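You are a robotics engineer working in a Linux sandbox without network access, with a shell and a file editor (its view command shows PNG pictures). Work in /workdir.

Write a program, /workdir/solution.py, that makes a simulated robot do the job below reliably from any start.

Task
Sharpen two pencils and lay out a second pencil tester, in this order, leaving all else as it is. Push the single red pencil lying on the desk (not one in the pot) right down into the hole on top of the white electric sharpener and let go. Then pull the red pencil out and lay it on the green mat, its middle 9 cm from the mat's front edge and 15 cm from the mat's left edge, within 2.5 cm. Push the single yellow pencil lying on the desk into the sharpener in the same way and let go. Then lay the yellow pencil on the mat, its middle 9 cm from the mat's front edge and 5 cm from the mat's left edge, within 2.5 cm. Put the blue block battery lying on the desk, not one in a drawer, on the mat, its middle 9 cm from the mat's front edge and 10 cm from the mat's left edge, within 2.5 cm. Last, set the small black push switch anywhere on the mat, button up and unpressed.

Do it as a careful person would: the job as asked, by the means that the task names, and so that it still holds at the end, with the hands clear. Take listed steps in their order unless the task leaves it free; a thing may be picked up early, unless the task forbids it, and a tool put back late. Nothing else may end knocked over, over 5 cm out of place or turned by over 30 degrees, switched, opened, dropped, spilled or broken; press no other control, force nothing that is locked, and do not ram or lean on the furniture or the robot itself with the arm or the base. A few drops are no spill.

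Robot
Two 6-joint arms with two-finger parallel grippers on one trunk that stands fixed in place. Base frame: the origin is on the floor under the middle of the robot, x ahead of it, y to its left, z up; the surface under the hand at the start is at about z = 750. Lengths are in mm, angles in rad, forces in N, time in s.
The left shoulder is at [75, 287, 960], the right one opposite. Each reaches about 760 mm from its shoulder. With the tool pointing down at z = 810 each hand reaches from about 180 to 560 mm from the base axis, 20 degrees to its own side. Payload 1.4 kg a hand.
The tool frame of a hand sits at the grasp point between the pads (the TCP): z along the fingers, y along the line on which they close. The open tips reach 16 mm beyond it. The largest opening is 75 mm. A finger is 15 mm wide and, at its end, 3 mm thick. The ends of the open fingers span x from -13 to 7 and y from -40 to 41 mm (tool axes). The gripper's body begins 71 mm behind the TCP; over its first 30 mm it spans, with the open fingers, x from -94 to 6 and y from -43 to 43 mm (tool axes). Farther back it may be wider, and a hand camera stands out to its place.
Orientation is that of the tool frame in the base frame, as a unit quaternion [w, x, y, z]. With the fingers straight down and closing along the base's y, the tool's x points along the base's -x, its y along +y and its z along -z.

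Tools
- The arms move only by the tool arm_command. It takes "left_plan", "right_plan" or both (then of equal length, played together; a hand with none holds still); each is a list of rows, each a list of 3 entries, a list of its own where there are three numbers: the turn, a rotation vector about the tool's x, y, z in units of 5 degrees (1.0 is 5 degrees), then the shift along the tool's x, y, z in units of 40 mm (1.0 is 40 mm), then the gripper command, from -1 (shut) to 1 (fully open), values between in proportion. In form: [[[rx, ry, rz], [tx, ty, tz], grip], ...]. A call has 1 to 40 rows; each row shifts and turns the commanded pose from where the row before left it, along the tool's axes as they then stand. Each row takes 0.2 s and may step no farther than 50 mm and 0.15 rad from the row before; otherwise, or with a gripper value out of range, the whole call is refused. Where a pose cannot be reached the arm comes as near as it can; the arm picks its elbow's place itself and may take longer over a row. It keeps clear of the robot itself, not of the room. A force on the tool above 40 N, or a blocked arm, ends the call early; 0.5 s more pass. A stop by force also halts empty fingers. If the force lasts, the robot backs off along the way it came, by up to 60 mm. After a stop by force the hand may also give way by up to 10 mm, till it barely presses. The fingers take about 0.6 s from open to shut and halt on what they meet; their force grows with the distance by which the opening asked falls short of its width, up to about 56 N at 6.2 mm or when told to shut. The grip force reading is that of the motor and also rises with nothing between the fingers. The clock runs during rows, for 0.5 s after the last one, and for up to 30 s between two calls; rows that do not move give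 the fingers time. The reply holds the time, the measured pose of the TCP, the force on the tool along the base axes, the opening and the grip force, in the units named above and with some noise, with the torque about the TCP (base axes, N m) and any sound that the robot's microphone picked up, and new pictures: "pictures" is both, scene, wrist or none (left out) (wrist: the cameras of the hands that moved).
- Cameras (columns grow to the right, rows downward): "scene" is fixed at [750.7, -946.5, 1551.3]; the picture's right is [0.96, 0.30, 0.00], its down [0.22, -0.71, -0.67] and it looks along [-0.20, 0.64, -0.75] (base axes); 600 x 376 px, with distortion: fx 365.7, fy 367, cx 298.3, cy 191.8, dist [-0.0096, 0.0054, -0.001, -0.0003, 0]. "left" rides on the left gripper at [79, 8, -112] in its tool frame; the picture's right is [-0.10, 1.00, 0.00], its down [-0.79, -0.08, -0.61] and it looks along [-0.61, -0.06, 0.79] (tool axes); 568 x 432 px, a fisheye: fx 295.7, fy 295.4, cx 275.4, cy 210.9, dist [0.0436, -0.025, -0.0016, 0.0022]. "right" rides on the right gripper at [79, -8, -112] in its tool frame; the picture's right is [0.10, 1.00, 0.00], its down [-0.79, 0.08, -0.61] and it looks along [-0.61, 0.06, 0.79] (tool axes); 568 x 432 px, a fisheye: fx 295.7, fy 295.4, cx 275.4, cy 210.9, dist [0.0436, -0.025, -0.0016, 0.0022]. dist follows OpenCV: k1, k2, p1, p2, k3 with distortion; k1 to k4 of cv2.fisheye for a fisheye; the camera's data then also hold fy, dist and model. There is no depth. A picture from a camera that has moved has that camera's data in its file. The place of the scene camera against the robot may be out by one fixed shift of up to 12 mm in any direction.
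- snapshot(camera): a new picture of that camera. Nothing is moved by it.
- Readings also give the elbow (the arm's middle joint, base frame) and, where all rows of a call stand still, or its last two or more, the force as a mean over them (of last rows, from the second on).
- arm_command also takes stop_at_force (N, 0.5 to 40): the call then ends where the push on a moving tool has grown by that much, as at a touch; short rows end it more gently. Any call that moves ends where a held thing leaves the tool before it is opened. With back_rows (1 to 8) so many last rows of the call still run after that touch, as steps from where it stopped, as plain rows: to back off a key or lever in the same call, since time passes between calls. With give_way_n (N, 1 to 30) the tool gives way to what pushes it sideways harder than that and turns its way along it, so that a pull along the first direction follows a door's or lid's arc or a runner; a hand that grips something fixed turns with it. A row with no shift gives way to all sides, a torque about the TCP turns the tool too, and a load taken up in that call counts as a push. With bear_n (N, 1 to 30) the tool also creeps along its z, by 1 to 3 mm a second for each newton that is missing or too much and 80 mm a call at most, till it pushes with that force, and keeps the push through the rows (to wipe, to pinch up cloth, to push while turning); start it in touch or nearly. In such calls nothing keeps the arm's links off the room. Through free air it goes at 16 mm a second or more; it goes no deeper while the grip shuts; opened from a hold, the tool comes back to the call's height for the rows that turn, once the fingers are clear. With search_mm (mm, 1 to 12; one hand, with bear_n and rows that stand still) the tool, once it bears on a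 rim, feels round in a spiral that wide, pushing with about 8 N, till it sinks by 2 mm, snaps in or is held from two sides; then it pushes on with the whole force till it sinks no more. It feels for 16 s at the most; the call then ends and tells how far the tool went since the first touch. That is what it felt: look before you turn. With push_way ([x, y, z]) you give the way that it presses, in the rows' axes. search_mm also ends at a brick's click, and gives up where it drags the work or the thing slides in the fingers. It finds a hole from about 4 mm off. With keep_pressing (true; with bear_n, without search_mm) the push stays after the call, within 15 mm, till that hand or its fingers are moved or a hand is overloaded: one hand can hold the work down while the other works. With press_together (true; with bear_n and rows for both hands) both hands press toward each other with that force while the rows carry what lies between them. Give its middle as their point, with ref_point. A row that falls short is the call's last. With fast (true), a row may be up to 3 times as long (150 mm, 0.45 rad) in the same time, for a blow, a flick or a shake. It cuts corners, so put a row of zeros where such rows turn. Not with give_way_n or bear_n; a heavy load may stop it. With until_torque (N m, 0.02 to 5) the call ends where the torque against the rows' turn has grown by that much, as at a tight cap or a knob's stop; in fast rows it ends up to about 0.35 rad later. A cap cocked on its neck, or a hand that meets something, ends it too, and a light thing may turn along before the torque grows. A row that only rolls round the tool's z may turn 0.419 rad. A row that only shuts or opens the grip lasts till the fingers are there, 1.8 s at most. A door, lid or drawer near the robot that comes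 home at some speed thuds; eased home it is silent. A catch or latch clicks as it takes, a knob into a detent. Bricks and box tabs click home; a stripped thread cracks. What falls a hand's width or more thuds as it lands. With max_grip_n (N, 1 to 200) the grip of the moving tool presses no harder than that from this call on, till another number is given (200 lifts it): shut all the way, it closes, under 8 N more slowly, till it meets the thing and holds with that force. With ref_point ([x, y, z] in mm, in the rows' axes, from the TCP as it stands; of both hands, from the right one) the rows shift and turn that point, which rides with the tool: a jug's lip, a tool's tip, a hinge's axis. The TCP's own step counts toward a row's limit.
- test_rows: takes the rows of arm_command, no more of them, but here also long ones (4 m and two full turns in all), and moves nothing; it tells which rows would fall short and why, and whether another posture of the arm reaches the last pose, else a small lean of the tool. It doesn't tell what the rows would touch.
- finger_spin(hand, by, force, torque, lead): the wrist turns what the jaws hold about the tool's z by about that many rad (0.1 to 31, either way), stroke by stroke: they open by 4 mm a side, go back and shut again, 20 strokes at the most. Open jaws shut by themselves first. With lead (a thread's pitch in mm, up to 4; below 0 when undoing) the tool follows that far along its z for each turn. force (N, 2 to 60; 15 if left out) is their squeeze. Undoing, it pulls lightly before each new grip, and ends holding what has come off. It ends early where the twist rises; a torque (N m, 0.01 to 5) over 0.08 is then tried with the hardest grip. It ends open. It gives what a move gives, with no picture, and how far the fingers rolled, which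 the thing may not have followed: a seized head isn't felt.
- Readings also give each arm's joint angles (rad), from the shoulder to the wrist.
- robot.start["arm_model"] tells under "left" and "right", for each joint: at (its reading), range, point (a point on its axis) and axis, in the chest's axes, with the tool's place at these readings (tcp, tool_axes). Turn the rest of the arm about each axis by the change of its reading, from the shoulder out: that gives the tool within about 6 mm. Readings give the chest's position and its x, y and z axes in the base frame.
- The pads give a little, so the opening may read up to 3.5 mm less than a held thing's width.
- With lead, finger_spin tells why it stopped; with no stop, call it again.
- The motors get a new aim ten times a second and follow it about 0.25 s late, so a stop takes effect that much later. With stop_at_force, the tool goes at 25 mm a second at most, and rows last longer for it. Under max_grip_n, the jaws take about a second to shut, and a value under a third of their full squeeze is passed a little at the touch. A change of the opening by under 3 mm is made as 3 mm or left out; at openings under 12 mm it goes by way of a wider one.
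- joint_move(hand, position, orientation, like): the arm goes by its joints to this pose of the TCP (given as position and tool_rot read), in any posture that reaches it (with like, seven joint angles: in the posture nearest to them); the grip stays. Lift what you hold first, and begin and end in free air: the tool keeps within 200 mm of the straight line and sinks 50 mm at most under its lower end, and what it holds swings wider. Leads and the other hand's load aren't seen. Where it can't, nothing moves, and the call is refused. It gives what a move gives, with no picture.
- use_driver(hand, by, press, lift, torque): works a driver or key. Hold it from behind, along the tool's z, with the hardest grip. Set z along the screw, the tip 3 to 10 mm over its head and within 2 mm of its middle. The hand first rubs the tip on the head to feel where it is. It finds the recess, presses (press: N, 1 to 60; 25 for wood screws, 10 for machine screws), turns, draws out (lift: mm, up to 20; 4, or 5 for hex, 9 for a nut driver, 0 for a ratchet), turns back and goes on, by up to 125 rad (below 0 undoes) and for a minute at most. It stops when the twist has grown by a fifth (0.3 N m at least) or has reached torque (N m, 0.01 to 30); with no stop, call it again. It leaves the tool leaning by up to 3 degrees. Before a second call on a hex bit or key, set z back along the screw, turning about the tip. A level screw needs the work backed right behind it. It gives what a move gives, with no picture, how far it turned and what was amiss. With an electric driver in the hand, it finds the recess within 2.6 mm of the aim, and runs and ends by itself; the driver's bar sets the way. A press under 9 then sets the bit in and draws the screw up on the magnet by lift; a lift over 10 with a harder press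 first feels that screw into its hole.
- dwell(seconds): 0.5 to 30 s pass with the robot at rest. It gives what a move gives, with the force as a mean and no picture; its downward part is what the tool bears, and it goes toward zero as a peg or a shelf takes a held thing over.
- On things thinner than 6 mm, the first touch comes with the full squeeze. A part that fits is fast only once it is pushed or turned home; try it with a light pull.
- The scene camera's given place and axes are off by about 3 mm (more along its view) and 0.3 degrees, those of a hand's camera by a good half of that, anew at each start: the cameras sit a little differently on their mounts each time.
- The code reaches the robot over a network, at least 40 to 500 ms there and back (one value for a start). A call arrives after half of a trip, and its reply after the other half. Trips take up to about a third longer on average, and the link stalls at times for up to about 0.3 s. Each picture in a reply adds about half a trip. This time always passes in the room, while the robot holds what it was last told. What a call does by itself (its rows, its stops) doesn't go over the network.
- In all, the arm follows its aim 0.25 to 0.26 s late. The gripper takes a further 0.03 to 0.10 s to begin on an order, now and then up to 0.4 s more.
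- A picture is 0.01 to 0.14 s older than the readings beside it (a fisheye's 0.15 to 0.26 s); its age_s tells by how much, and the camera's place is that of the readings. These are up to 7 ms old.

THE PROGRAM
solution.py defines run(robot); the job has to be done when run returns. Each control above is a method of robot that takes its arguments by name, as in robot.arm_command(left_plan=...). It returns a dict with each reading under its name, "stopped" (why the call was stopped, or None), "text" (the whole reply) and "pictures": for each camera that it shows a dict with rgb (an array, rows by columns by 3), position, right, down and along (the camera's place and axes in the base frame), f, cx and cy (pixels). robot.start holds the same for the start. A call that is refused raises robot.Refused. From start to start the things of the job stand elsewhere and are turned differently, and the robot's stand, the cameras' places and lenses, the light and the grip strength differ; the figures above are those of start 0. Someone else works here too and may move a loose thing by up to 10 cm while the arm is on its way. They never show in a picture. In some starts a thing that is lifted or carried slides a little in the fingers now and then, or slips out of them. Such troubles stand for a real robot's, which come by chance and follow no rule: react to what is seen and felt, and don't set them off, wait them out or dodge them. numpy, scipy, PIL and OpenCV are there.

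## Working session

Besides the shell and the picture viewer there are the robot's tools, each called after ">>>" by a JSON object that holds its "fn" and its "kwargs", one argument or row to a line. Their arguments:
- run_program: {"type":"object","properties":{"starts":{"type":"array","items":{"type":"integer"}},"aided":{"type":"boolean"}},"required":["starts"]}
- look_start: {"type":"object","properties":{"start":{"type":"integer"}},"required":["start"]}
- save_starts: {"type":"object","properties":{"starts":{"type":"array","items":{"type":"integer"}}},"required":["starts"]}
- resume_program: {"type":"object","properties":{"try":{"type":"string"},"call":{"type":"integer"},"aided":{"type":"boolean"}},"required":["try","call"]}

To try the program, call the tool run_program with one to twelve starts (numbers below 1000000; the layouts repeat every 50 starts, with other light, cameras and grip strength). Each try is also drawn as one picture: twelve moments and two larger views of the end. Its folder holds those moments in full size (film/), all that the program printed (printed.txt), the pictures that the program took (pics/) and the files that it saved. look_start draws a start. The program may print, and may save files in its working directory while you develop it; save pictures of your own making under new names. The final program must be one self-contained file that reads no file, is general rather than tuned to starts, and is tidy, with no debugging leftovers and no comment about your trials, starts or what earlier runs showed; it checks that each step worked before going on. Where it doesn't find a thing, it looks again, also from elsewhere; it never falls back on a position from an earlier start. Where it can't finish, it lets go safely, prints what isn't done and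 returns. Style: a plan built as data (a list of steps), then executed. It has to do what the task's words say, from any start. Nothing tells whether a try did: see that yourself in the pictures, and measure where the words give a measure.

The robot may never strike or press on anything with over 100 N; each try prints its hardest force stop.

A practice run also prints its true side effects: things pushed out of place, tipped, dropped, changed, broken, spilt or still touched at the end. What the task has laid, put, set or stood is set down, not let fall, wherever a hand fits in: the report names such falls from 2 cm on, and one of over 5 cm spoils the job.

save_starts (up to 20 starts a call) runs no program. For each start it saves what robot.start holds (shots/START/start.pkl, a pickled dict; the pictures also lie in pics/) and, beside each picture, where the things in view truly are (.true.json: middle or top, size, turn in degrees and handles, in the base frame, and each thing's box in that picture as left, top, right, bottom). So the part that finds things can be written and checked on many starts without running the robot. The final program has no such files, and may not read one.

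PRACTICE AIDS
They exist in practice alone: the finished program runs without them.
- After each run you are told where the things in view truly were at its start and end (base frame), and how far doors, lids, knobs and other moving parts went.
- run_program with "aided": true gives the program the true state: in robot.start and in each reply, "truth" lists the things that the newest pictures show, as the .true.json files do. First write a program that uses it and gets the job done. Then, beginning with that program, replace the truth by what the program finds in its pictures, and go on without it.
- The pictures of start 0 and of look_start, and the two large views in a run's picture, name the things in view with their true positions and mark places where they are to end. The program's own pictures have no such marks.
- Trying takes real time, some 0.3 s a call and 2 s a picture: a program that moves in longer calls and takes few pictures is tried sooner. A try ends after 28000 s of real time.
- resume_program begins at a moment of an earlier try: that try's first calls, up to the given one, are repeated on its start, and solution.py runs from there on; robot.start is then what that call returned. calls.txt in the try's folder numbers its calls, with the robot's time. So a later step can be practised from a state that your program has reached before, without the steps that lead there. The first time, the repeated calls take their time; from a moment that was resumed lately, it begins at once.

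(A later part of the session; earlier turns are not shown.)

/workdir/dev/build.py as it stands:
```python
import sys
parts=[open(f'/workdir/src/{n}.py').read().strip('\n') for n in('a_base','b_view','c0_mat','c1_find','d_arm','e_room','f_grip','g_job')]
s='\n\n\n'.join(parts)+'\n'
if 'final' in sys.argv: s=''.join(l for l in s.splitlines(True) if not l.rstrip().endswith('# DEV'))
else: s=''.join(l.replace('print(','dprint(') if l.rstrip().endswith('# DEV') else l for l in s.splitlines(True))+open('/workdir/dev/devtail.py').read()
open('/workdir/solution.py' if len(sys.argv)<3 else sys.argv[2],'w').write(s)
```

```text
truly, at the end (base frame, mm): blunt pencil middle [584.0, -198.0, 756.0], turned 159.0 degrees; sharpener hole top [540.0, 120.0, 810.0], turned -90.0 degrees; craft mat middle [716.0, -350.0, 751.0], turned -90.0 degrees; blunt pencil middle [578.0, -98.0, 756.0], turned 0.0 degrees; block battery middle [586.0, -148.0, 762.0], turned -90.0 degrees; push switch middle [528.0, -232.0, 756.0], turned -180.0 degrees; finished pencil tester middle [322.0, 500.0, 762.0], turned -90.0 degrees; beech block middle [453.0, 261.0, 754.0], turned -103.0 degrees; glass test dish middle [495.0, 370.0, 765.0], turned -90.0 degrees; water beaker middle [490.0, 475.0, 796.0], turned -90.0 degrees; acrylic bar middle [487.0, 244.0, 752.0], turned -88.0 degrees; steel bar middle [521.0, 268.0, 752.0], turned -96.0 degrees; roll of clear tape middle [470.0, 565.0, 759.0], turned -90.0 degrees; copper strip middle [555.0, 250.0, 751.0], turned -81.0 degrees; electric pencil sharpener middle [540.0, 120.0, 798.0], turned -90.0 degrees; shavings drawer middle [525.0, 120.0, 764.0], slid to 0.0 (shut 0.0, open 48.0)
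truly, parts that move: push switch button slides from 0 (shut) to 2 (open) mm: -0 at the start, -0 to -0 on the way, -0 at the end; shavings drawer slides from 0 (shut) to 48 (open) mm: 0 at the start, 0 to 0 on the way, 0 at the end; tester button slides from 0 (shut) to 2 (open) mm: -0 at the start, -0 to -0 on the way, -0 at the end; top right parts cabinet drawer slides from 0 (shut) to 125 (open) mm: 0 at the start, 0 to 0 on the way, 0 at the end; sharpener power switch turns from -10 (shut) to 10 (open) degrees: 10 at the start, 10 to 10 on the way, 10 at the end
Done: look over the desk
Done: push the red pencil into the sharpener
Done: lay the red pencil on the mat
Done: push the yellow pencil into the sharpener
Done: lay the yellow pencil on the mat
Done: put the battery on the mat
Done: set the push switch on the mat
Done: check the layout

start 7404: the program ran to its end; ended at 349 s after 178 calls; force stops 0; side effects: none; picture: runs/051_start7404/film.png
truly, at the start (base frame, mm): blunt pencil middle [398.0, -110.0, 753.0], turned 0.0 degrees; sharpener hole top [540.0, 120.0, 810.0], turned -90.0 degrees; craft mat middle [716.0, -350.0, 751.0], turned -90.0 degrees; blunt pencil middle [391.0, -79.0, 753.0], turned 180.0 degrees; block battery middle [424.0, -150.0, 759.0], turned -90.0 degrees; push switch middle [286.0, -215.0, 753.0], turned -44.0 degrees; electric pencil sharpener middle [540.0, 120.0, 798.0], turned -90.0 degrees; shavings drawer middle [525.0, 120.0, 764.0], slid to 0.0 (shut 0.0, open 48.0); beech block middle [453.0, 261.0, 754.0], turned -103.0 degrees; acrylic bar middle [487.0, 244.0, 752.0], turned -88.0 degrees; steel bar middle [521.0, 268.0, 752.0], turned -96.0 degrees; copper strip middle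 [555.0, 250.0, 751.0], turned -81.0 degrees; glass test dish middle [495.0, 370.0, 765.0], turned -90.0 degrees
truly, at the end (base frame, mm): blunt pencil middle [585.0, -197.0, 756.0], turned 159.0 degrees; sharpener hole top [540.0, 120.0, 810.0], turned -90.0 degrees; craft mat middle [716.0, -350.0, 751.0], turned -90.0 degrees; blunt pencil middle [584.0, -108.0, 756.0], turned -1.0 degrees; block battery middle [588.0, -149.0, 762.0], turned -90.0 degrees; push switch middle [532.0, -229.0, 756.0], turned 0.0 degrees; finished pencil tester middle [322.0, 500.0, 762.0], turned -90.0 degrees; beech block middle [453.0, 261.0, 754.0], turned -103.0 degrees; glass test dish middle [495.0, 370.0, 765.0], turned -90.0 degrees; water beaker middle [490.0, 475.0, 796.0], turned -90.0 degrees; acrylic bar middle [487.0, 244.0, 752.0], turned -88.0 degrees; steel bar middle [521.0, 268.0, 752.0], turned -96.0 degrees; roll of clear tape middle [470.0, 565.0, 759.0], turned -90.0 degrees; copper strip middle [555.0, 250.0, 751.0], turned -81.0 degrees; electric pencil sharpener middle [540.0, 120.0, 798.0], turned -90.0 degrees; tape strip middle [549.0, -497.0, 754.0], its own corners [[529.0, -487.0, 754.0], [529.0, -506.0, 754.0], [568.0, -507.0, 758.0], [568.0, -488.0, 758.0]], 100% lying open
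truly, parts that move: shavings drawer slides from 0 (shut) to 48 (open) mm: 0 at the start, 0 to 0 on the way, 0 at the end; push switch button slides from 0 (shut) to 2 (open) mm: -0 at the start, -0 to -0 on the way, -0 at the end; top right parts cabinet drawer slides from 0 (shut) to 125 (open) mm: 0 at the start, 0 to 0 on the way, 0 at the end; sharpener power switch turns from -10 (shut) to 10 (open) degrees: 10 at the start, 10 to 10 on the way, 10 at the end; tester button slides from 0 (shut) to 2 (open) mm: -0 at the start, -0 to -0 on the way, -0 at the end; middle right parts cabinet drawer slides from 0 (shut) to 125 (open) mm: 0 at the start, 0 to 0 on the way, 0 at the end
Done: look over the desk
Done: push the red pencil into the sharpener
Done: lay the red pencil on the mat
Done: push the yellow pencil into the sharpener
Done: lay the yellow pencil on the mat
Done: put the battery on the mat
Done: set the push switch on the mat
Done: check the layout

start 7525: the program ran to its end; ended at 322 s after 184 calls; force stops 0; side effects: none; picture: runs/051_start7525/film.png
truly, at the start (base frame, mm): blunt pencil middle [353.0, -65.0, 753.0], turned 0.0 degrees; sharpener hole top [490.0, 170.0, 810.0], turned -90.0 degrees; craft mat middle [666.0, -300.0, 751.0], turned -90.0 degrees; blunt pencil middle [351.0, 10.0, 753.0], turned 180.0 degrees; block battery middle [374.0, -100.0, 759.0], turned -90.0 degrees; push switch middle [202.0, -56.0, 753.0], turned -82.0 degrees; push switch button middle [202.0, -56.0, 759.0], slid to -0.0 (shut 0.0, open 2.0); electric pencil sharpener middle [490.0, 170.0, 798.0], turned -90.0 degrees; shavings drawer middle [475.0, 170.0, 764.0], slid to 0.0 (shut 0.0, open 48.0); beech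 block middle [403.0, 311.0, 754.0], turned -103.0 degrees; acrylic bar middle [437.0, 294.0, 752.0], turned -88.0 degrees; steel bar middle [471.0, 318.0, 752.0], turned -96.0 degrees; glued pencil middle [627.0, -218.0, 762.0], turned 9.0 degrees; copper strip middle [505.0, 300.0, 751.0], turned -81.0 degrees; glued pencil middle [631.0, -252.0, 762.0], turned 9.0 degrees; taped battery middle [644.0, -232.0, 762.0], turned -81.0 degrees
truly, at the end (base frame, mm): blunt pencil middle [536.0, -152.0, 756.0], turned 169.0 degrees; sharpener hole top [490.0, 170.0, 810.0], turned -90.0 degrees; craft mat middle [666.0, -300.0, 751.0], turned -90.0 degrees; blunt pencil middle [531.0, -51.0, 756.0], turned 0.0 degrees; block battery middle [530.0, -100.0, 762.0], turned -90.0 degrees; push switch middle [482.0, -181.0, 756.0], turned -180.0 degrees; beech block middle [403.0, 311.0, 754.0], turned -103.0 degrees; acrylic bar middle [437.0, 294.0, 752.0], turned -88.0 degrees; finished pencil tester middle [272.0, 550.0, 762.0], turned -90.0 degrees; glass test dish middle [445.0, 420.0, 765.0], turned -90.0 degrees; steel bar middle [471.0, 318.0, 752.0], turned -96.0 degrees; water beaker middle [440.0, 525.0, 796.0], turned -90.0 degrees; electric pencil sharpener middle [490.0, 170.0, 798.0], turned -90.0 degrees; copper strip middle [505.0, 300.0, 751.0], turned -81.0 degrees; tape strip middle [499.0, -447.0, 754.0], its own corners [[480.0, -437.0, 754.0], [479.0, -456.0, 754.0], [518.0, -457.0, 758.0], [518.0, -438.0, 758.0]], 100% lying open; shavings drawer middle [475.0, 170.0, 764.0], slid to 0.0 (shut 0.0, open 48.0)
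truly, parts that move: push switch button slides from 0 (shut) to 2 (open) mm: -0 at the start, -0 to -0 on the way, -0 at the end; shavings drawer slides from 0 (shut) to 48 (open) mm: 0 at the start, 0 to 0 on the way, 0 at the end; tester button slides from 0 (shut) to 2 (open) mm: -0 at the start, -0 to -0 on the way, -0 at the end; middle right parts cabinet drawer slides from 0 (shut) to 125 (open) mm: 0 at the start, 0 to 0 on the way, 0 at the end; top right parts cabinet drawer slides from 0 (shut) to 125 (open) mm: 0 at the start, 0 to 0 on the way, 0 at the end
Done: look over the desk
Done: push the red pencil into the sharpener
Done: lay the red pencil on the mat
Done: push the yellow pencil into the sharpener
Done: lay the yellow pencil on the mat
Done: put the battery on the mat
Done: set the push switch on the mat
Done: check the layout

start 7620: the program ran to its end; ended at 541 s after 288 calls; force stops 0; side effects: none; picture: runs/051_start7620/film.png
truly, at the start (base frame, mm): blunt pencil middle [348.0, 6.0, 753.0], turned 0.0 degrees; sharpener hole top [490.0, 220.0, 810.0], turned -90.0 degrees; craft mat middle [666.0, -250.0, 751.0], turned -90.0 degrees; blunt pencil middle [312.0, 114.0, 753.0], turned 180.0 degrees; block battery middle [374.0, -50.0, 759.0], turned -90.0 degrees; push switch middle [212.0, 16.0, 753.0], turned -108.0 degrees; push switch button middle [212.0, 16.0, 759.0], slid to -0.0 (shut 0.0, open 2.0); electric pencil sharpener middle [490.0, 220.0, 798.0], turned -90.0 degrees; shavings drawer middle [475.0, 220.0, 764.0], slid to 0.0 (shut 0.0, open 48.0); beech block middle [403.0, 361.0, 754.0], turned -103.0 degrees; acrylic bar middle [437.0, 344.0, 752.0], turned -88.0 degrees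; steel bar middle [471.0, 368.0, 752.0], turned -96.0 degrees; copper strip middle [505.0, 350.0, 751.0], turned -81.0 degrees; glued pencil middle [627.0, -168.0, 762.0], turned 9.0 degrees; wire middle [636.0, -180.0, 772.0]; glued pencil middle [631.0, -202.0, 762.0], turned 9.0 degrees
truly, at the end (base frame, mm): blunt pencil middle [531.0, -106.0, 756.0], turned 0.0 degrees; sharpener hole top [490.0, 220.0, 810.0], turned -90.0 degrees; craft mat middle [666.0, -250.0, 751.0], turned -90.0 degrees; blunt pencil middle [528.0, 2.0, 756.0], turned 29.0 degrees; block battery middle [533.0, -49.0, 762.0], turned -90.0 degrees; push switch middle [482.0, -148.0, 756.0], turned -44.0 degrees; beech block middle [403.0, 361.0, 754.0], turned -103.0 degrees; acrylic bar middle [437.0, 344.0, 752.0], turned -88.0 degrees; steel bar middle [471.0, 368.0, 752.0], turned -96.0 degrees; glass test dish middle [445.0, 470.0, 765.0], turned -90.0 degrees; electric pencil sharpener middle [490.0, 220.0, 798.0], turned -90.0 degrees; shavings drawer middle [475.0, 220.0, 764.0], slid to 0.0 (shut 0.0, open 48.0); finished pencil tester middle [272.0, 600.0, 762.0], turned -90.0 degrees; tape strip middle [499.0, -397.0, 754.0], its own corners [[480.0, -387.0, 754.0], [479.0, -406.0, 754.0], [518.0, -407.0, 758.0], [518.0, -388.0, 758.0]], 100% lying open; copper strip middle [505.0, 350.0, 751.0], turned -81.0 degrees; tape strip middle [501.0, -430.0, 754.0], its own corners [[481.0, -421.0, 754.0], [481.0, -440.0, 754.0], [520.0, -439.0, 758.0], [520.0, -420.0, 758.0]], 100% lying open
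truly, parts that move: push switch button slides from 0 (shut) to 2 (open) mm: -0 at the start, -0 to -0 on the way, -0 at the end; shavings drawer slides from 0 (shut) to 48 (open) mm: 0 at the start, 0 to 0 on the way, 0 at the end; tester button slides from 0 (shut) to 2 (open) mm: -0 at the start, -0 to -0 on the way, -0 at the end; top right parts cabinet drawer slides from 0 (shut) to 125 (open) mm: 0 at the start, 0 to 0 on the way, 0 at the end; middle right parts cabinet drawer slides from 0 (shut) to 125 (open) mm: 0 at the start, 0 to 0 on the way, 0 at the end
Done: look over the desk
Done: push the red pencil into the sharpener
Done: lay the red pencil on the mat
Done: push the yellow pencil into the sharpener
Done: lay the yellow pencil on the mat
Done: put the battery on the mat
Trouble: the yellow pencil has to be taken anew
Done: set the push switch on the mat
Done: check the layout

start 7735: the program ran to its end; ended at 448 s after 206 calls; force stops 0; side effects: none; picture: runs/051_start7735/film.png
truly, at the start (base frame, mm): blunt pencil middle [360.0, 2.0, 753.0], turned 0.0 degrees; sharpener hole top [540.0, 220.0, 810.0], turned -90.0 degrees; craft mat middle [716.0, -250.0, 751.0], turned -90.0 degrees; blunt pencil middle [394.0, 49.0, 753.0], turned 180.0 degrees; block battery middle [424.0, -50.0, 759.0], turned -90.0 degrees; push switch middle [202.0, -118.0, 753.0], turned -145.0 degrees; electric pencil sharpener middle [540.0, 220.0, 798.0], turned -90.0 degrees; shavings drawer middle [525.0, 220.0, 764.0], slid to 0.0 (shut 0.0, open 48.0); beech block middle [453.0, 361.0, 754.0], turned -103.0 degrees; acrylic bar middle [487.0, 344.0, 752.0], turned -88.0 degrees; glued pencil middle [677.0, -168.0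, 762.0], turned 9.0 degrees; glued pencil middle [681.0, -202.0, 762.0], turned 9.0 degrees
truly, at the end (base frame, mm): blunt pencil middle [577.0, -108.0, 756.0], turned -5.0 degrees; sharpener hole top [540.0, 220.0, 810.0], turned -90.0 degrees; craft mat middle [716.0, -250.0, 751.0], turned -90.0 degrees; blunt pencil middle [583.0, -2.0, 756.0], turned 0.0 degrees; block battery middle [586.0, -45.0, 762.0], turned -89.0 degrees; push switch middle [530.0, -149.0, 756.0], turned 135.0 degrees; beech block middle [453.0, 361.0, 754.0], turned -103.0 degrees; acrylic bar middle [487.0, 344.0, 752.0], turned -88.0 degrees; finished pencil tester middle [322.0, 600.0, 762.0], turned -90.0 degrees; glass test dish middle [495.0, 470.0, 765.0], turned -90.0 degrees; steel bar middle [521.0, 368.0, 752.0], turned -96.0 degrees; electric pencil sharpener middle [540.0, 220.0, 798.0], turned -90.0 degrees; shavings drawer middle [525.0, 220.0, 764.0], slid to 0.0 (shut 0.0, open 48.0); copper strip middle [555.0, 350.0, 751.0], turned -81.0 degrees; brass wool tin middle [470.0, -575.0, 766.0], turned -90.0 degrees; water beaker middle [490.0, 575.0, 796.0], turned -90.0 degrees
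truly, parts that move: shavings drawer slides from 0 (shut) to 48 (open) mm: 0 at the start, 0 to 0 on the way, 0 at the end; tester button slides from 0 (shut) to 2 (open) mm: -0 at the start, -0 to -0 on the way, -0 at the end; push switch button slides from 0 (shut) to 2 (open) mm: -0 at the start, -0 to -0 on the way, -0 at the end; top right parts cabinet drawer slides from 0 (shut) to 125 (open) mm: 0 at the start, 0 to 0 on the way, 0 at the end
Done: look over the desk
Done: push the red pencil into the sharpener
Done: lay the red pencil on the mat
Done: push the yellow pencil into the sharpener
Done: lay the yellow pencil on the mat
Done: put the battery on the mat
Done: set the push switch on the mat
Done: check the layout

start 7838: the program ran to its end; ended at 393 s after 182 calls; force stops 0; side effects: none; picture: runs/051_start7838/film.png
truly, at the start (base frame, mm): blunt pencil middle [323.0, -84.0, 753.0], turned 0.0 degrees; sharpener hole top [490.0, 120.0, 810.0], turned -90.0 degrees; craft mat middle [666.0, -350.0, 751.0], turned -90.0 degrees; blunt pencil middle [357.0, 25.0, 753.0], turned 180.0 degrees; block battery middle [374.0, -150.0, 759.0], turned -90.0 degrees; push switch middle [205.0, -79.0, 753.0], turned -137.0 degrees; push switch button middle [205.0, -79.0, 759.0], slid to -0.0 (shut 0.0, open 2.0); electric pencil sharpener middle [490.0, 120.0, 798.0], turned -90.0 degrees; shavings drawer middle [475.0, 120.0, 764.0], slid to 0.0 (shut 0.0, open 48.0); beech block middle [403.0, 261.0, 754.0], turned -103.0 degrees; acrylic bar middle [437.0, 244.0, 752.0], turned -88.0 degrees; steel bar middle [471.0, 268.0, 752.0], turned -96.0 degrees; copper strip middle [505.0, 250.0, 751.0], turned -81.0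 degrees; glued pencil middle [627.0, -268.0, 762.0], turned 9.0 degrees; glued pencil middle [631.0, -302.0, 762.0], turned 9.0 degrees; release card middle [501.0, -530.0, 753.0], turned -87.0 degrees
truly, at the end (base frame, mm): blunt pencil middle [534.0, -198.0, 756.0], turned 158.0 degrees; sharpener hole top [490.0, 120.0, 810.0], turned -90.0 degrees; craft mat middle [666.0, -350.0, 751.0], turned -90.0 degrees; blunt pencil middle [529.0, -104.0, 756.0], turned -2.0 degrees; block battery middle [532.0, -148.0, 762.0], turned -90.0 degrees; push switch middle [481.0, -232.0, 756.0], turned 90.0 degrees; finished pencil tester middle [272.0, 500.0, 762.0], turned -90.0 degrees; beech block middle [403.0, 261.0, 754.0], turned -103.0 degrees; glass test dish middle [445.0, 370.0, 765.0], turned -90.0 degrees; water beaker middle [440.0, 475.0, 796.0], turned -90.0 degrees; acrylic bar middle [437.0, 244.0, 752.0], turned -88.0 degrees; steel bar middle [471.0, 268.0, 752.0], turned -96.0 degrees; copper strip middle [505.0, 250.0, 751.0], turned -81.0 degrees; roll of clear tape middle [420.0, 565.0, 759.0], turned -90.0 degrees; tape strip middle [499.0, -497.0, 754.0], its own corners [[479.0, -487.0, 754.0], [479.0, -506.0, 754.0], [518.0, -507.0, 758.0], [518.0, -488.0, 758.0]], 100% lying open; electric pencil sharpener middle [490.0, 120.0, 798.0], turned -90.0 degrees
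truly, parts that move: push switch button slides from 0 (shut) to 2 (open) mm: -0 at the start, -0 to -0 on the way, -0 at the end; shavings drawer slides from 0 (shut) to 48 (open) mm: 0 at the start, 0 to 0 on the way, 0 at the end; tester button slides from 0 (shut) to 2 (open) mm: -0 at the start, -0 to -0 on the way, -0 at the end; top right parts cabinet drawer slides from 0 (shut) to 125 (open) mm: 0 at the start, 0 to 0 on the way, 0 at the end; middle right parts cabinet drawer slides from 0 (shut) to 125 (open) mm: 0 at the start, 0 to 0 on the way, 0 at the end; sharpener power switch turns from -10 (shut) to 10 (open) degrees: 10 at the start, 10 to 10 on the way, 10 at the end
Done: look over the desk
Trouble: a pose is out of reach
Trouble: a pose is out of reach
Trouble: a pose is out of reach
Done: push the red pencil into the sharpener
Done: lay the red pencil on the mat
Done: push the yellow pencil into the sharpener
Done: lay the yellow pencil on the mat
Done: put the battery on the mat
Done: set the push switch on the mat
Done: check the layout

start 7933: the program ran to its end; ended at 339 s after 176 calls; force stops 0; side effects: none; picture: runs/051_start7933/film.png
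truly, at the start (base frame, mm): blunt pencil middle [340.0, -181.0, 753.0], turned 0.0 degrees; sharpener hole top [490.0, 120.0, 810.0], turned -90.0 degrees; craft mat middle [666.0, -350.0, 751.0], turned -90.0 degrees; blunt pencil middle [344.0, -41.0, 753.0], turned 180.0 degrees; block battery middle [374.0, -150.0, 759.0], turned -90.0 degrees; push switch middle [230.0, -16.0, 753.0], turned -65.0 degrees; push switch button middle [230.0, -16.0, 759.0], slid to -0.0 (shut 0.0, open 2.0); electric pencil sharpener middle [490.0, 120.0, 798.0], turned -90.0 degrees; shavings drawer middle [475.0, 120.0, 764.0], slid to 0.0 (shut 0.0, open 48.0); beech block middle [403.0, 261.0, 754.0], turned -103.0 degrees; acrylic bar middle [437.0, 244.0, 752.0], turned -88.0 degrees; steel bar middle [471.0, 268.0, 752.0], turned -96.0 degrees; glued pencil middle [627.0, -268.0, 762.0], turned 9.0 degrees; copper strip middle [505.0, 250.0, 751.0], turned -81.0 degrees; glued pencil middle [631.0, -302.0, 762.0], turned 9.0 degrees; release card middle [501.0, -530.0, 753.0], turned -87.0 degrees
truly, at the end (base frame, mm): blunt pencil middle [529.0, -200.0, 756.0], turned 158.0 degrees; sharpener hole top [490.0, 120.0, 810.0], turned -90.0 degrees; craft mat middle [666.0, -350.0, 751.0], turned -90.0 degrees; blunt pencil middle [534.0, -101.0, 756.0], turned 0.0 degrees; block battery middle [533.0, -147.0, 762.0], turned -90.0 degrees; push switch middle [483.0, -228.0, 756.0], turned 179.0 degrees; finished pencil tester middle [272.0, 500.0, 762.0], turned -90.0 degrees; beech block middle [403.0, 261.0, 754.0], turned -103.0 degrees; glass test dish middle [445.0, 370.0, 765.0], turned -90.0 degrees; water beaker middle [440.0, 475.0, 796.0], turned -90.0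 degrees; acrylic bar middle [437.0, 244.0, 752.0], turned -88.0 degrees; steel bar middle [471.0, 268.0, 752.0], turned -96.0 degrees; copper strip middle [505.0, 250.0, 751.0], turned -81.0 degrees; roll of clear tape middle [420.0, 565.0, 759.0], turned -90.0 degrees; tape strip middle [499.0, -497.0, 754.0], its own corners [[479.0, -487.0, 754.0], [479.0, -506.0, 754.0], [518.0, -507.0, 758.0], [518.0, -488.0, 758.0]], 100% lying open; electric pencil sharpener middle [490.0, 120.0, 798.0], turned -90.0 degrees
truly, parts that move: push switch button slides from 0 (shut) to 2 (open) mm: -0 at the start, -0 to -0 on the way, -0 at the end; shavings drawer slides from 0 (shut) to 48 (open) mm: 0 at the start, 0 to 0 on the way, 0 at the end; top right parts cabinet drawer slides from 0 (shut) to 125 (open) mm: 0 at the start, 0 to 0 on the way, 0 at the end; sharpener power switch turns from -10 (shut) to 10 (open) degrees: 10 at the start, 10 to 10 on the way, 10 at the end; lamp button slides from 0 (shut) to 3 (open) mm: -0 at the start, -0 to -0 on the way, -0 at the end; tester button slides from 0 (shut) to 2 (open) mm: -0 at the start, -0 to -0 on the way, -0 at the end; middle right parts cabinet drawer slides from 0 (shut) to 125 (open) mm: 0 at the start, 0 to 0 on the way, 0 at the end
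Done: look over the desk
Trouble: the left arm has no free way
Done: push the red pencil into the sharpener
Done: lay the red pencil on the mat
Done: push the yellow pencil into the sharpener
Done: lay the yellow pencil on the mat
Done: put the battery on the mat
Done: set the push switch on the mat
Done: check the layout

start 8046: the program ran to its end; ended at 315 s after 189 calls; force stops 0; side effects: none; picture: runs/051_start8046/film.png
truly, at the start (base frame, mm): blunt pencil middle [433.0, -46.0, 753.0], turned -45.0 degrees; sharpener hole top [679.0, -14.0, 810.0], turned -135.0 degrees; craft mat middle [471.0, -471.0, 751.0], turned -135.0 degrees; blunt pencil middle [467.0, -6.0, 753.0], turned 135.0 degrees; block battery middle [406.0, -123.0, 759.0], turned -135.0 degrees; push switch middle [341.0, 98.0, 753.0], turned -174.0 degrees; glued pencil middle [502.0, -385.0, 762.0], turned -36.0 degrees; glued pencil middle [480.0, -412.0, 762.0], turned -36.0 degrees; wire middle [499.0, -401.0, 772.0]; tape strip middle [249.0, -457.0, 754.0], its own corners [[242.0, -436.0, 754.0], [228.0, -449.0, 754.0], [255.0, -477.0, 758.0], [269.0, -464.0, 758.0]], 100% lying open; taped battery middle [503.0, -407.0, 762.0], turned -126.0 degrees; tape strip middle [227.0, -481.0, 754.0], its own corners [[219.0, -461.0, 754.0], [206.0, -475.0, 754.0], [234.0, -501.0, 758.0], [247.0, -488.0, 758.0]], 100% lying open; release card middle [227.0, -482.0, 753.0], turned -132.0 degrees; tape strip middle [205.0, -506.0, 754.0], its own corners [[195.0, -486.0, 754.0], [183.0, -501.0, 754.0], [214.0, -525.0, 758.0], [226.0, -511.0, 758.0]], 100% lying open; wire middle [593.0, -375.0, 756.0]; wire middle [443.0, -520.0, 754.0]
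truly, at the end (base frame, mm): blunt pencil middle [480.0, -267.0, 756.0], turned -57.0 degrees; sharpener hole top [680.0, -14.0, 810.0], turned -135.0 degrees; craft mat middle [471.0, -471.0, 751.0], turned -135.0 degrees; blunt pencil middle [552.0, -200.0, 756.0], turned -57.0 degrees; block battery middle [518.0, -235.0, 762.0], turned -134.0 degrees; push switch middle [424.0, -254.0, 756.0], turned 135.0 degrees; release card middle [227.0, -482.0, 753.0], turned -132.0 degrees; tape strip middle [205.0, -506.0, 754.0], its own corners [[195.0, -486.0, 754.0], [183.0, -501.0, 754.0], [214.0, -525.0, 758.0], [226.0, -511.0, 758.0]], 100% lying open; push switch button middle [424.0, -254.0, 762.0], slid to -0.0 (shut 0.0, open 2.0); led middle [146.0, -524.0, 756.0], turned -115.0 degrees; glued pencil middle [480.0, -412.0, 762.0], turned -36.0 degrees; glued pencil middle [502.0, -385.0, 762.0], turned -36.0 degrees; pencil middle [244.0, -591.0, 756.0], turned -47.0 degrees; brass wool tin middle [67.0, -527.0, 766.0], turned -135.0 degrees; taped battery middle [503.0, -407.0, 762.0], turned -126.0 degrees; pencil middle [226.0, -615.0, 756.0], turned -43.0 degrees
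truly, parts that move: shavings drawer slides from 0 (shut) to 48 (open) mm: 0 at the start, 0 to 0 on the way, 0 at the end; push switch button slides from 0 (shut) to 2 (open) mm: -0 at the start, -0 to -0 on the way, -0 at the end; top right parts cabinet drawer slides from 0 (shut) to 125 (open) mm: 0 at the start, 0 to 0 on the way, 0 at the end; sharpener power switch turns from -10 (shut) to 10 (open) degrees: 10 at the start, 10 to 10 on the way, 10 at the end
Done: look over the desk
Done: push the red pencil into the sharpener
Done: lay the red pencil on the mat
Done: push the yellow pencil into the sharpener
Done: lay the yellow pencil on the mat
Done: put the battery on the mat
Done: set the push switch on the mat
Done: check the layout

start 8112: the program ran to its end; ended at 361 s after 181 calls; force stops 0; side effects: none; picture: runs/051_start8112/film.png
truly, at the start (base frame, mm): blunt pencil middle [328.0, -99.0, 753.0], turned 0.0 degrees; sharpener hole top [490.0, 120.0, 810.0], turned -90.0 degrees; craft mat middle [666.0, -350.0, 751.0], turned -90.0 degrees; blunt pencil middle [355.0, -29.0, 753.0], turned 180.0 degrees; block battery middle [374.0, -150.0, 759.0], turned -90.0 degrees; push switch middle [348.0, -231.0, 753.0], turned -145.0 degrees; electric pencil sharpener middle [490.0, 120.0, 798.0], turned -90.0 degrees; shavings drawer middle [475.0, 120.0, 764.0], slid to 0.0 (shut 0.0, open 48.0); beech block middle [403.0, 261.0, 754.0], turned -103.0 degrees; acrylic bar middle [437.0, 244.0, 752.0], turned -88.0 degrees; steel bar middle [471.0, 268.0, 752.0], turned -96.0 degrees; copper strip middle [505.0, 250.0, 751.0], turned -81.0 degrees; glued pencil middle [627.0, -268.0, 762.0], turned 9.0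 degrees; glued pencil middle [631.0, -302.0, 762.0], turned 9.0 degrees; wire middle [636.0, -280.0, 772.0]; taped battery middle [644.0, -282.0, 762.0], turned -81.0 degrees
truly, at the end (base frame, mm): blunt pencil middle [533.0, -199.0, 756.0], turned 158.0 degrees; sharpener hole top [490.0, 120.0, 810.0], turned -90.0 degrees; craft mat middle [666.0, -350.0, 751.0], turned -90.0 degrees; blunt pencil middle [532.0, -105.0, 756.0], turned -1.0 degrees; block battery middle [535.0, -149.0, 762.0], turned -90.0 degrees; push switch middle [483.0, -229.0, 756.0], turned -179.0 degrees; finished pencil tester middle [272.0, 500.0, 762.0], turned -90.0 degrees; beech block middle [403.0, 261.0, 754.0], turned -103.0 degrees; glass test dish middle [445.0, 370.0, 765.0], turned -90.0 degrees; water beaker middle [440.0, 475.0, 796.0], turned -90.0 degrees; acrylic bar middle [437.0, 244.0, 752.0], turned -88.0 degrees; steel bar middle [471.0, 268.0, 752.0], turned -96.0 degrees; push switch button middle [483.0, -229.0, 762.0], slid to -0.0 (shut 0.0, open 2.0); copper strip middle [505.0, 250.0, 751.0], turned -81.0 degrees; roll of clear tape middle [420.0, 565.0, 759.0], turned -90.0 degrees; tape strip middle [499.0, -497.0, 754.0], its own corners [[479.0, -487.0, 754.0], [479.0, -506.0, 754.0], [518.0, -507.0, 758.0], [518.0, -488.0, 758.0]], 100% lying open
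truly, parts that move: shavings drawer slides from 0 (shut) to 48 (open) mm: 0 at the start, 0 to 0 on the way, 0 at the end; push switch button slides from 0 (shut) to 2 (open) mm: -0 at the start, -0 to -0 on the way, -0 at the end; tester button slides from 0 (shut) to 2 (open) mm: -0 at the start, -0 to -0 on the way, -0 at the end; middle right parts cabinet drawer slides from 0 (shut) to 125 (open) mm: 0 at the start, 0 to 0 on the way, 0 at the end; top right parts cabinet drawer slides from 0 (shut) to 125 (open) mm: 0 at the start, 0 to 0 on the way, 0 at the end; sharpener power switch turns from -10 (shut) to 10 (open) degrees: 10 at the start, 10 to 10 on the way, 10 at the end
Done: look over the desk
Trouble: a pose is out of reach
Trouble: a pose is out of reach
Trouble: a pose is out of reach
Done: push the red pencil into the sharpener
Done: lay the red pencil on the mat
Done: push the yellow pencil into the sharpener
Done: lay the yellow pencil on the mat
Done: put the battery on the mat
Done: set the push switch on the mat
Done: check the layout
```

View /workdir/runs/051_start7620/film.png

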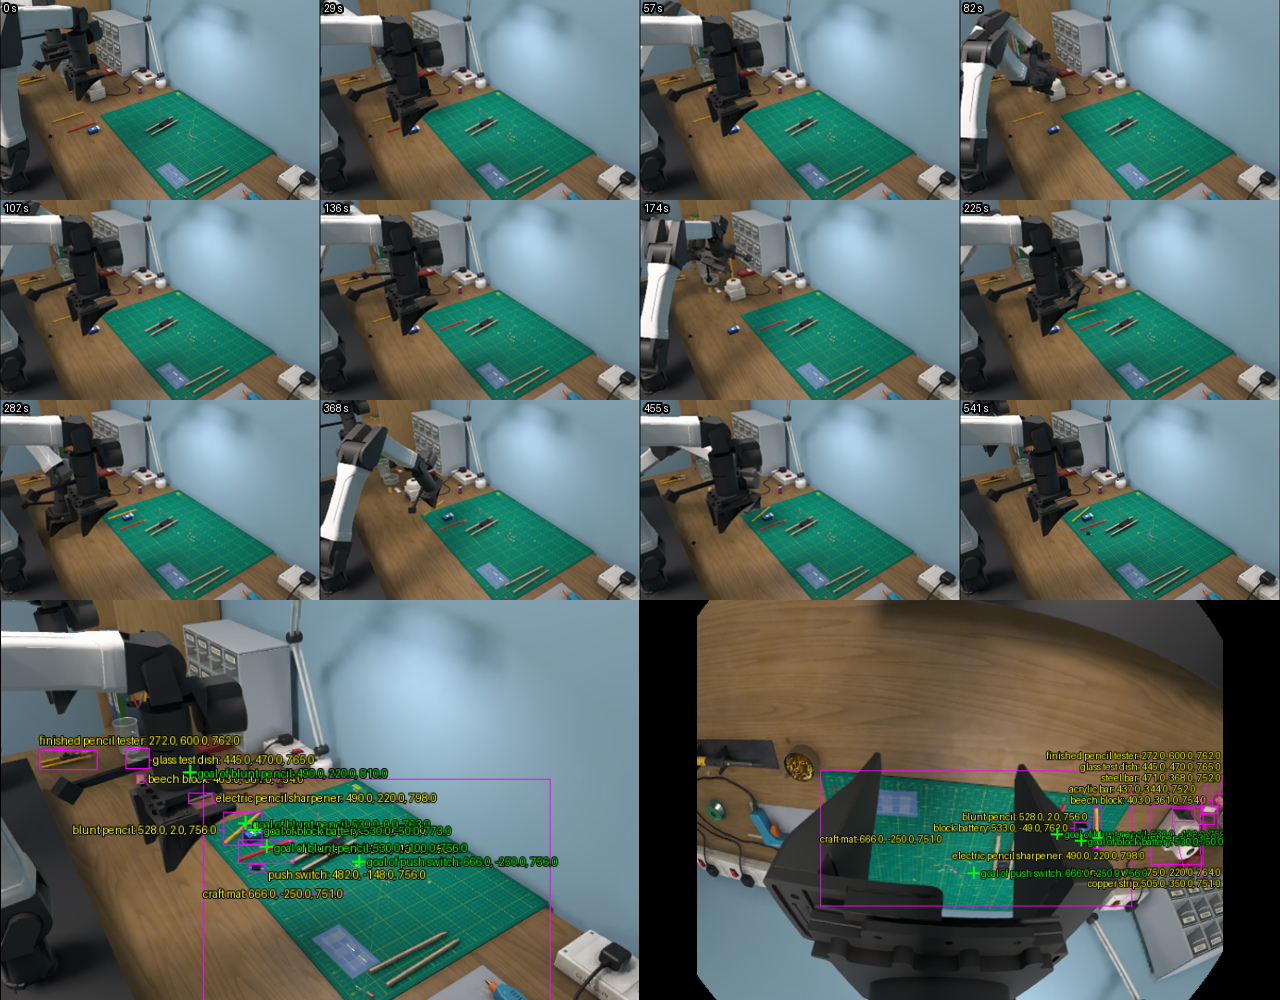

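```bash
cd /workdir; ls runs/051_start7620 runs/051_start7620/pics | tr '\n' ' ' | cut -c1-2200; echo; cat dev/mm.py; sed -n '170,290p' runs/051_start7620/calls.txt | cut -c1-90 | head -12
```

```text
runs/051_start7620: calls.txt film film.png pics printed.txt solution.py  runs/051_start7620/pics: 000_left.json 000_left.png 000_right.json 000_right.png 000_scene.json 000_scene.png 004_right.json 004_right.png 006_right.json 006_right.png 009_right.json 009_right.png 013_left.json 013_left.png 016_left.json 016_left.png 018_left.json 018_left.png 023_left.json 023_left.png 025_left.json 025_left.png 034_left.json 034_left.png 037_right.json 037_right.png 040_right.json 040_right.png 046_right.json 046_right.png 058_left.json 058_left.png 059_right.json 059_right.png 065_left.json 065_left.png 075_left.json 075_left.png 086_left.json 086_left.png 090_left.json 090_left.png 092_left.json 092_left.png 100_left.json 100_left.png 103_right.json 103_right.png 107_right.json 107_right.png 110_right.json 110_right.png 121_left.json 121_left.png 122_right.json 122_right.png 128_left.json 128_left.png 137_left.json 137_left.png 147_left.json 147_left.png 151_right.json 151_right.png 154_right.json 154_right.png 164_right.json 164_right.png 173_right.json 173_right.png 176_right.json 176_right.png 180_left.json 180_left.png 191_left.json 191_left.png 193_left.json 193_left.png 196_left.json 196_left.png 198_left.json 198_left.png 201_right.json 201_right.png 204_right.json 204_right.png 206_right.json 206_right.png 208_right.json 208_right.png 212_right.json 212_right.png 214_right.json 214_right.png 225_right.json 225_right.png 234_right.json 234_right.png 239_left.json 239_left.png 241_left.json 241_left.png 252_left.json 252_left.png 263_left.json 263_left.png 272_left.json 272_left.png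 277_right.json 277_right.png 279_right.json 279_right.png 287_right.json 287_right.png 297_right.json 297_right.png 299_right.json 299_right.png 302_right.json 302_right.png 304_right.json 304_right.png 314_right.json 314_right.png 325_right.json 325_right.png 330_right.json 330_right.png 

import sys, cv2, numpy as np, glob
d=sys.argv[1]; names=sys.argv[2:]
ims=[]
for n in names:
    f=glob.glob(f'runs/{d}/pics/{int(n):03d}_*.png')[0]
    im=cv2.imread(f); im=cv2.resize(im,(568,432)) if im.shape[0]!=432 else im
    cv2.putText(im,f.split('/')[-1][:-4],(5,20),0,0.6,(0,255,255),2); ims.append(im)
while len(ims)%3: ims.append(np.zeros_like(ims[0]))
cv2.imwrite('dev/m.png',np.vstack([np.hstack(ims[i:i+3]) for i in range(0,len(ims),3)]))
170 315.7 s snapshot
171 319.9 s arm_command
172 320.0 s snapshot
173 325.7 s arm_command
174 325.8 s snapshot
175 348.8 s arm_command
176 352.9 s arm_command
177 353.1 s snapshot
178 355.8 s arm_command
179 356.0 s snapshot
180 357.8 s arm_command
181 358.9 s arm_command
```

```bash
cd /workdir; python3 dev/mm.py 051_start7620 191 196 204 208 214 234 239 252 263 272 277 287
```

```text
(no output)
```

View /workdir/dev/m.png

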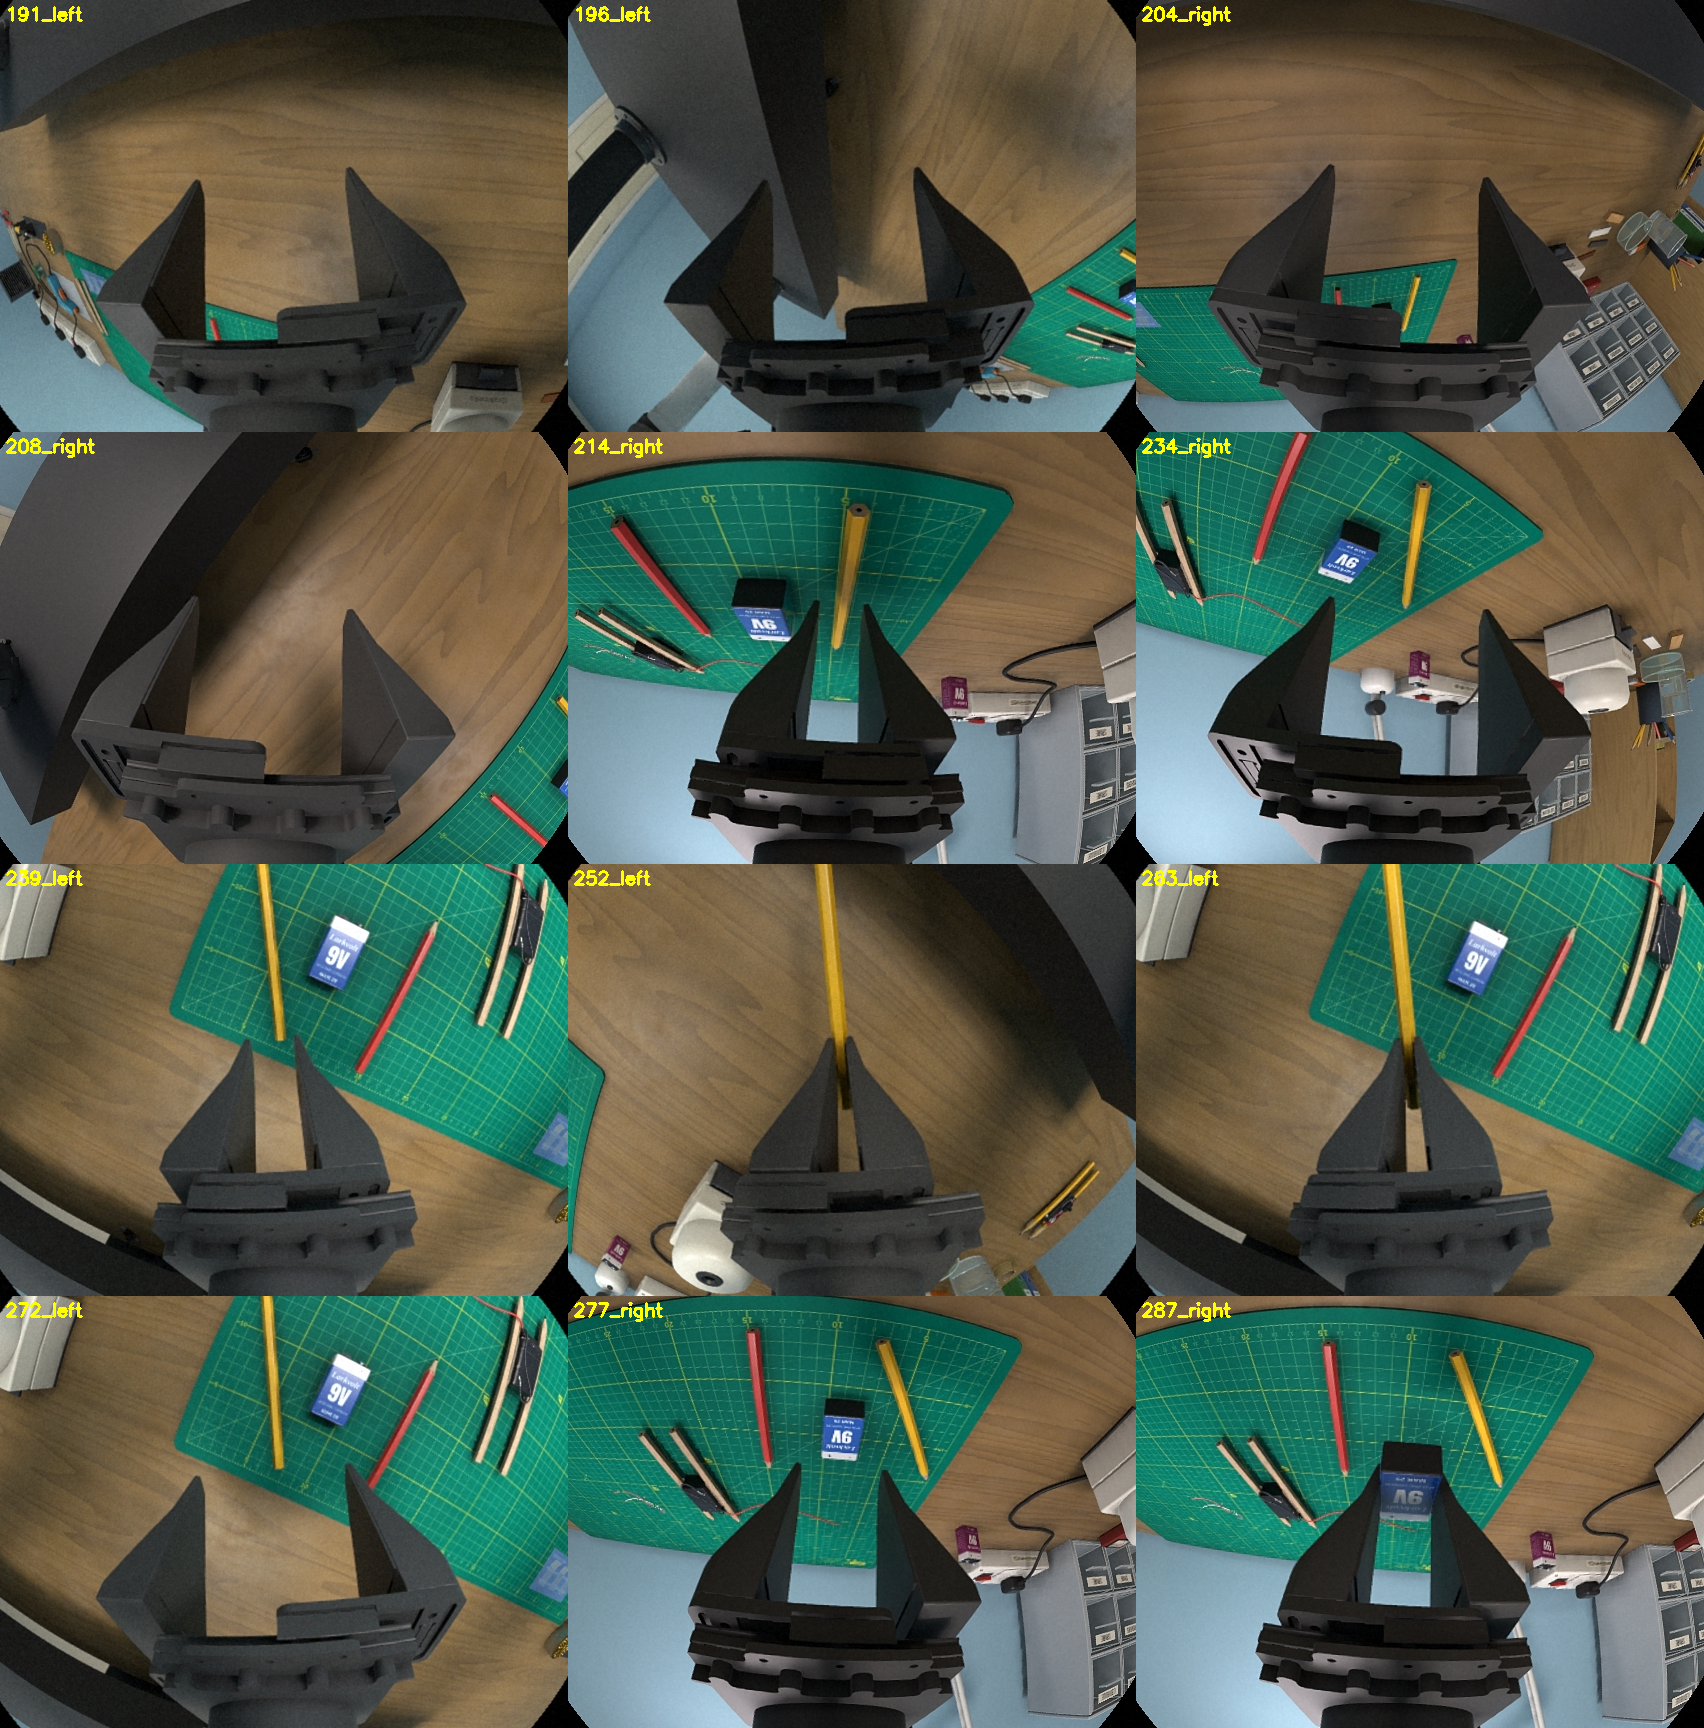

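```bash
cd /workdir; for s in 7838 8112; do ls runs/051_start$s/pics | grep png | head -26 | tr '\n' ' '; echo; sed -n '12,62p' runs/051_start$s/calls.txt | awk '{printf "%s:%s:%s ", $1,$2,substr($4,1,4)}'; echo; done
```

```text
000_left.png 000_right.png 000_scene.png 004_left.png 006_left.png 009_left.png 013_right.png 016_right.png 018_right.png 025_left.png 027_left.png 038_left.png 041_right.png 044_right.png 047_right.png 060_left.png 064_left.png 070_right.png 081_right.png 093_right.png 097_right.png 099_right.png 112_right.png 114_left.png 117_left.png 119_left.png 
12:31.1:snap 13:35.5:arm_ 14:35.8:snap 15:40.5:arm_ 16:44.4:arm_ 17:49.6:arm_ 18:50.0:snap 19:52.6:arm_ 20:52.9:snap 21:54.7:arm_ 22:56.6:arm_ 23:58.1:arm_ 24:59.2:arm_ 25:60.8:arm_ 26:62.9:arm_ 27:67.8:arm_ 28:68.2:snap 29:73.8:arm_ 30:74.2:snap 31:83.3:arm_ 32:83.7:snap 33:86.3:arm_ 34:87.7:arm_ 35:88.0:snap 36:90.6:arm_ 37:92.0:arm_ 38:93.9:arm_ 39:95.6:arm_ 40:97.1:arm_ 41:98.2:arm_ 42:99.6:arm_ 43:106.4:arm_ 44:110.4:arm_ 45:110.8:snap 46:120.3:arm_ 47:122.3:arm_ 48:122.7:snap 49:126.9:arm_ 50:133.2:arm_ 51:139.6:arm_ 52:140.0:snap 53:141.8:arm_ 54:143.9:arm_ 55:145.1:arm_ 56:146.6:arm_ 57:148.2:arm_ 58:150.4:arm_ 59:152.1:arm_ 60:157.1:arm_ 61:157.4:snap 62:160.0:arm_ 
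000_left.png 000_right.png 000_scene.png 004_left.png 007_left.png 010_left.png 014_right.png 017_right.png 019_right.png 023_left.png 027_left.png 030_left.png 042_left.png 045_right.png 048_right.png 057_right.png 071_left.png 074_left.png 079_right.png 089_right.png 100_right.png 103_right.png 106_right.png 114_right.png 116_left.png 118_left.png 
12:31.1:snap 13:33.9:arm_ 14:34.2:snap 15:38.5:arm_ 16:42.7:arm_ 17:43.0:snap 18:47.7:arm_ 19:51.4:arm_ 20:51.6:snap 21:54.3:arm_ 22:54.6:snap 23:56.3:arm_ 24:57.5:arm_ 25:59.3:arm_ 26:60.7:arm_ 27:61.8:arm_ 28:63.1:arm_ 29:65.1:arm_ 30:70.5:arm_ 31:70.8:snap 32:76.3:arm_ 33:76.6:snap 34:86.3:arm_ 35:86.6:snap 36:89.2:arm_ 37:90.4:arm_ 38:91.6:arm_ 39:92.8:arm_ 40:94.1:arm_ 41:95.2:arm_ 42:96.5:arm_ 43:96.7:snap 44:99.3:arm_ 45:100.9:arm_ 46:102.5:arm_ 47:104.2:arm_ 48:105.6:arm_ 49:106.6:arm_ 50:108.0:arm_ 51:114.6:arm_ 52:118.6:arm_ 53:118.9:snap 54:123.1:arm_ 55:123.4:snap 56:127.0:arm_ 57:131.1:arm_ 58:137.3:arm_ 59:137.7:snap 60:139.4:arm_ 61:141.4:arm_ 62:142.8:arm_ 
```

```bash
cd /workdir; python3 dev/build.py; cat dev/devtail.py | head -40
```

```text
import pickle, time
np.set_printoptions(suppress=True, linewidth=220)
LOG = []
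def log(job, arm, view, fit):
    LOG.append(dict(side=arm.side, q=arm.joints(), fit=fit, pose=view.pose.copy(), mat=job.room.mat, tool=arm.true_pose(), t=job.readings["time"], truth=job.readings.get("truth"),
                    view={k: v for k, v in view.__dict__.items()}))
    with open("log.pkl", "ab") as f: pickle.dump(LOG[-1], f)
import builtins
def dprint(*a):
    with open("dev.txt", "a") as f: builtins.print(*a, file=f)
def print(*a):
    dprint(*a)
    if not str(a[0]).startswith("Done"): builtins.print(*a)
```

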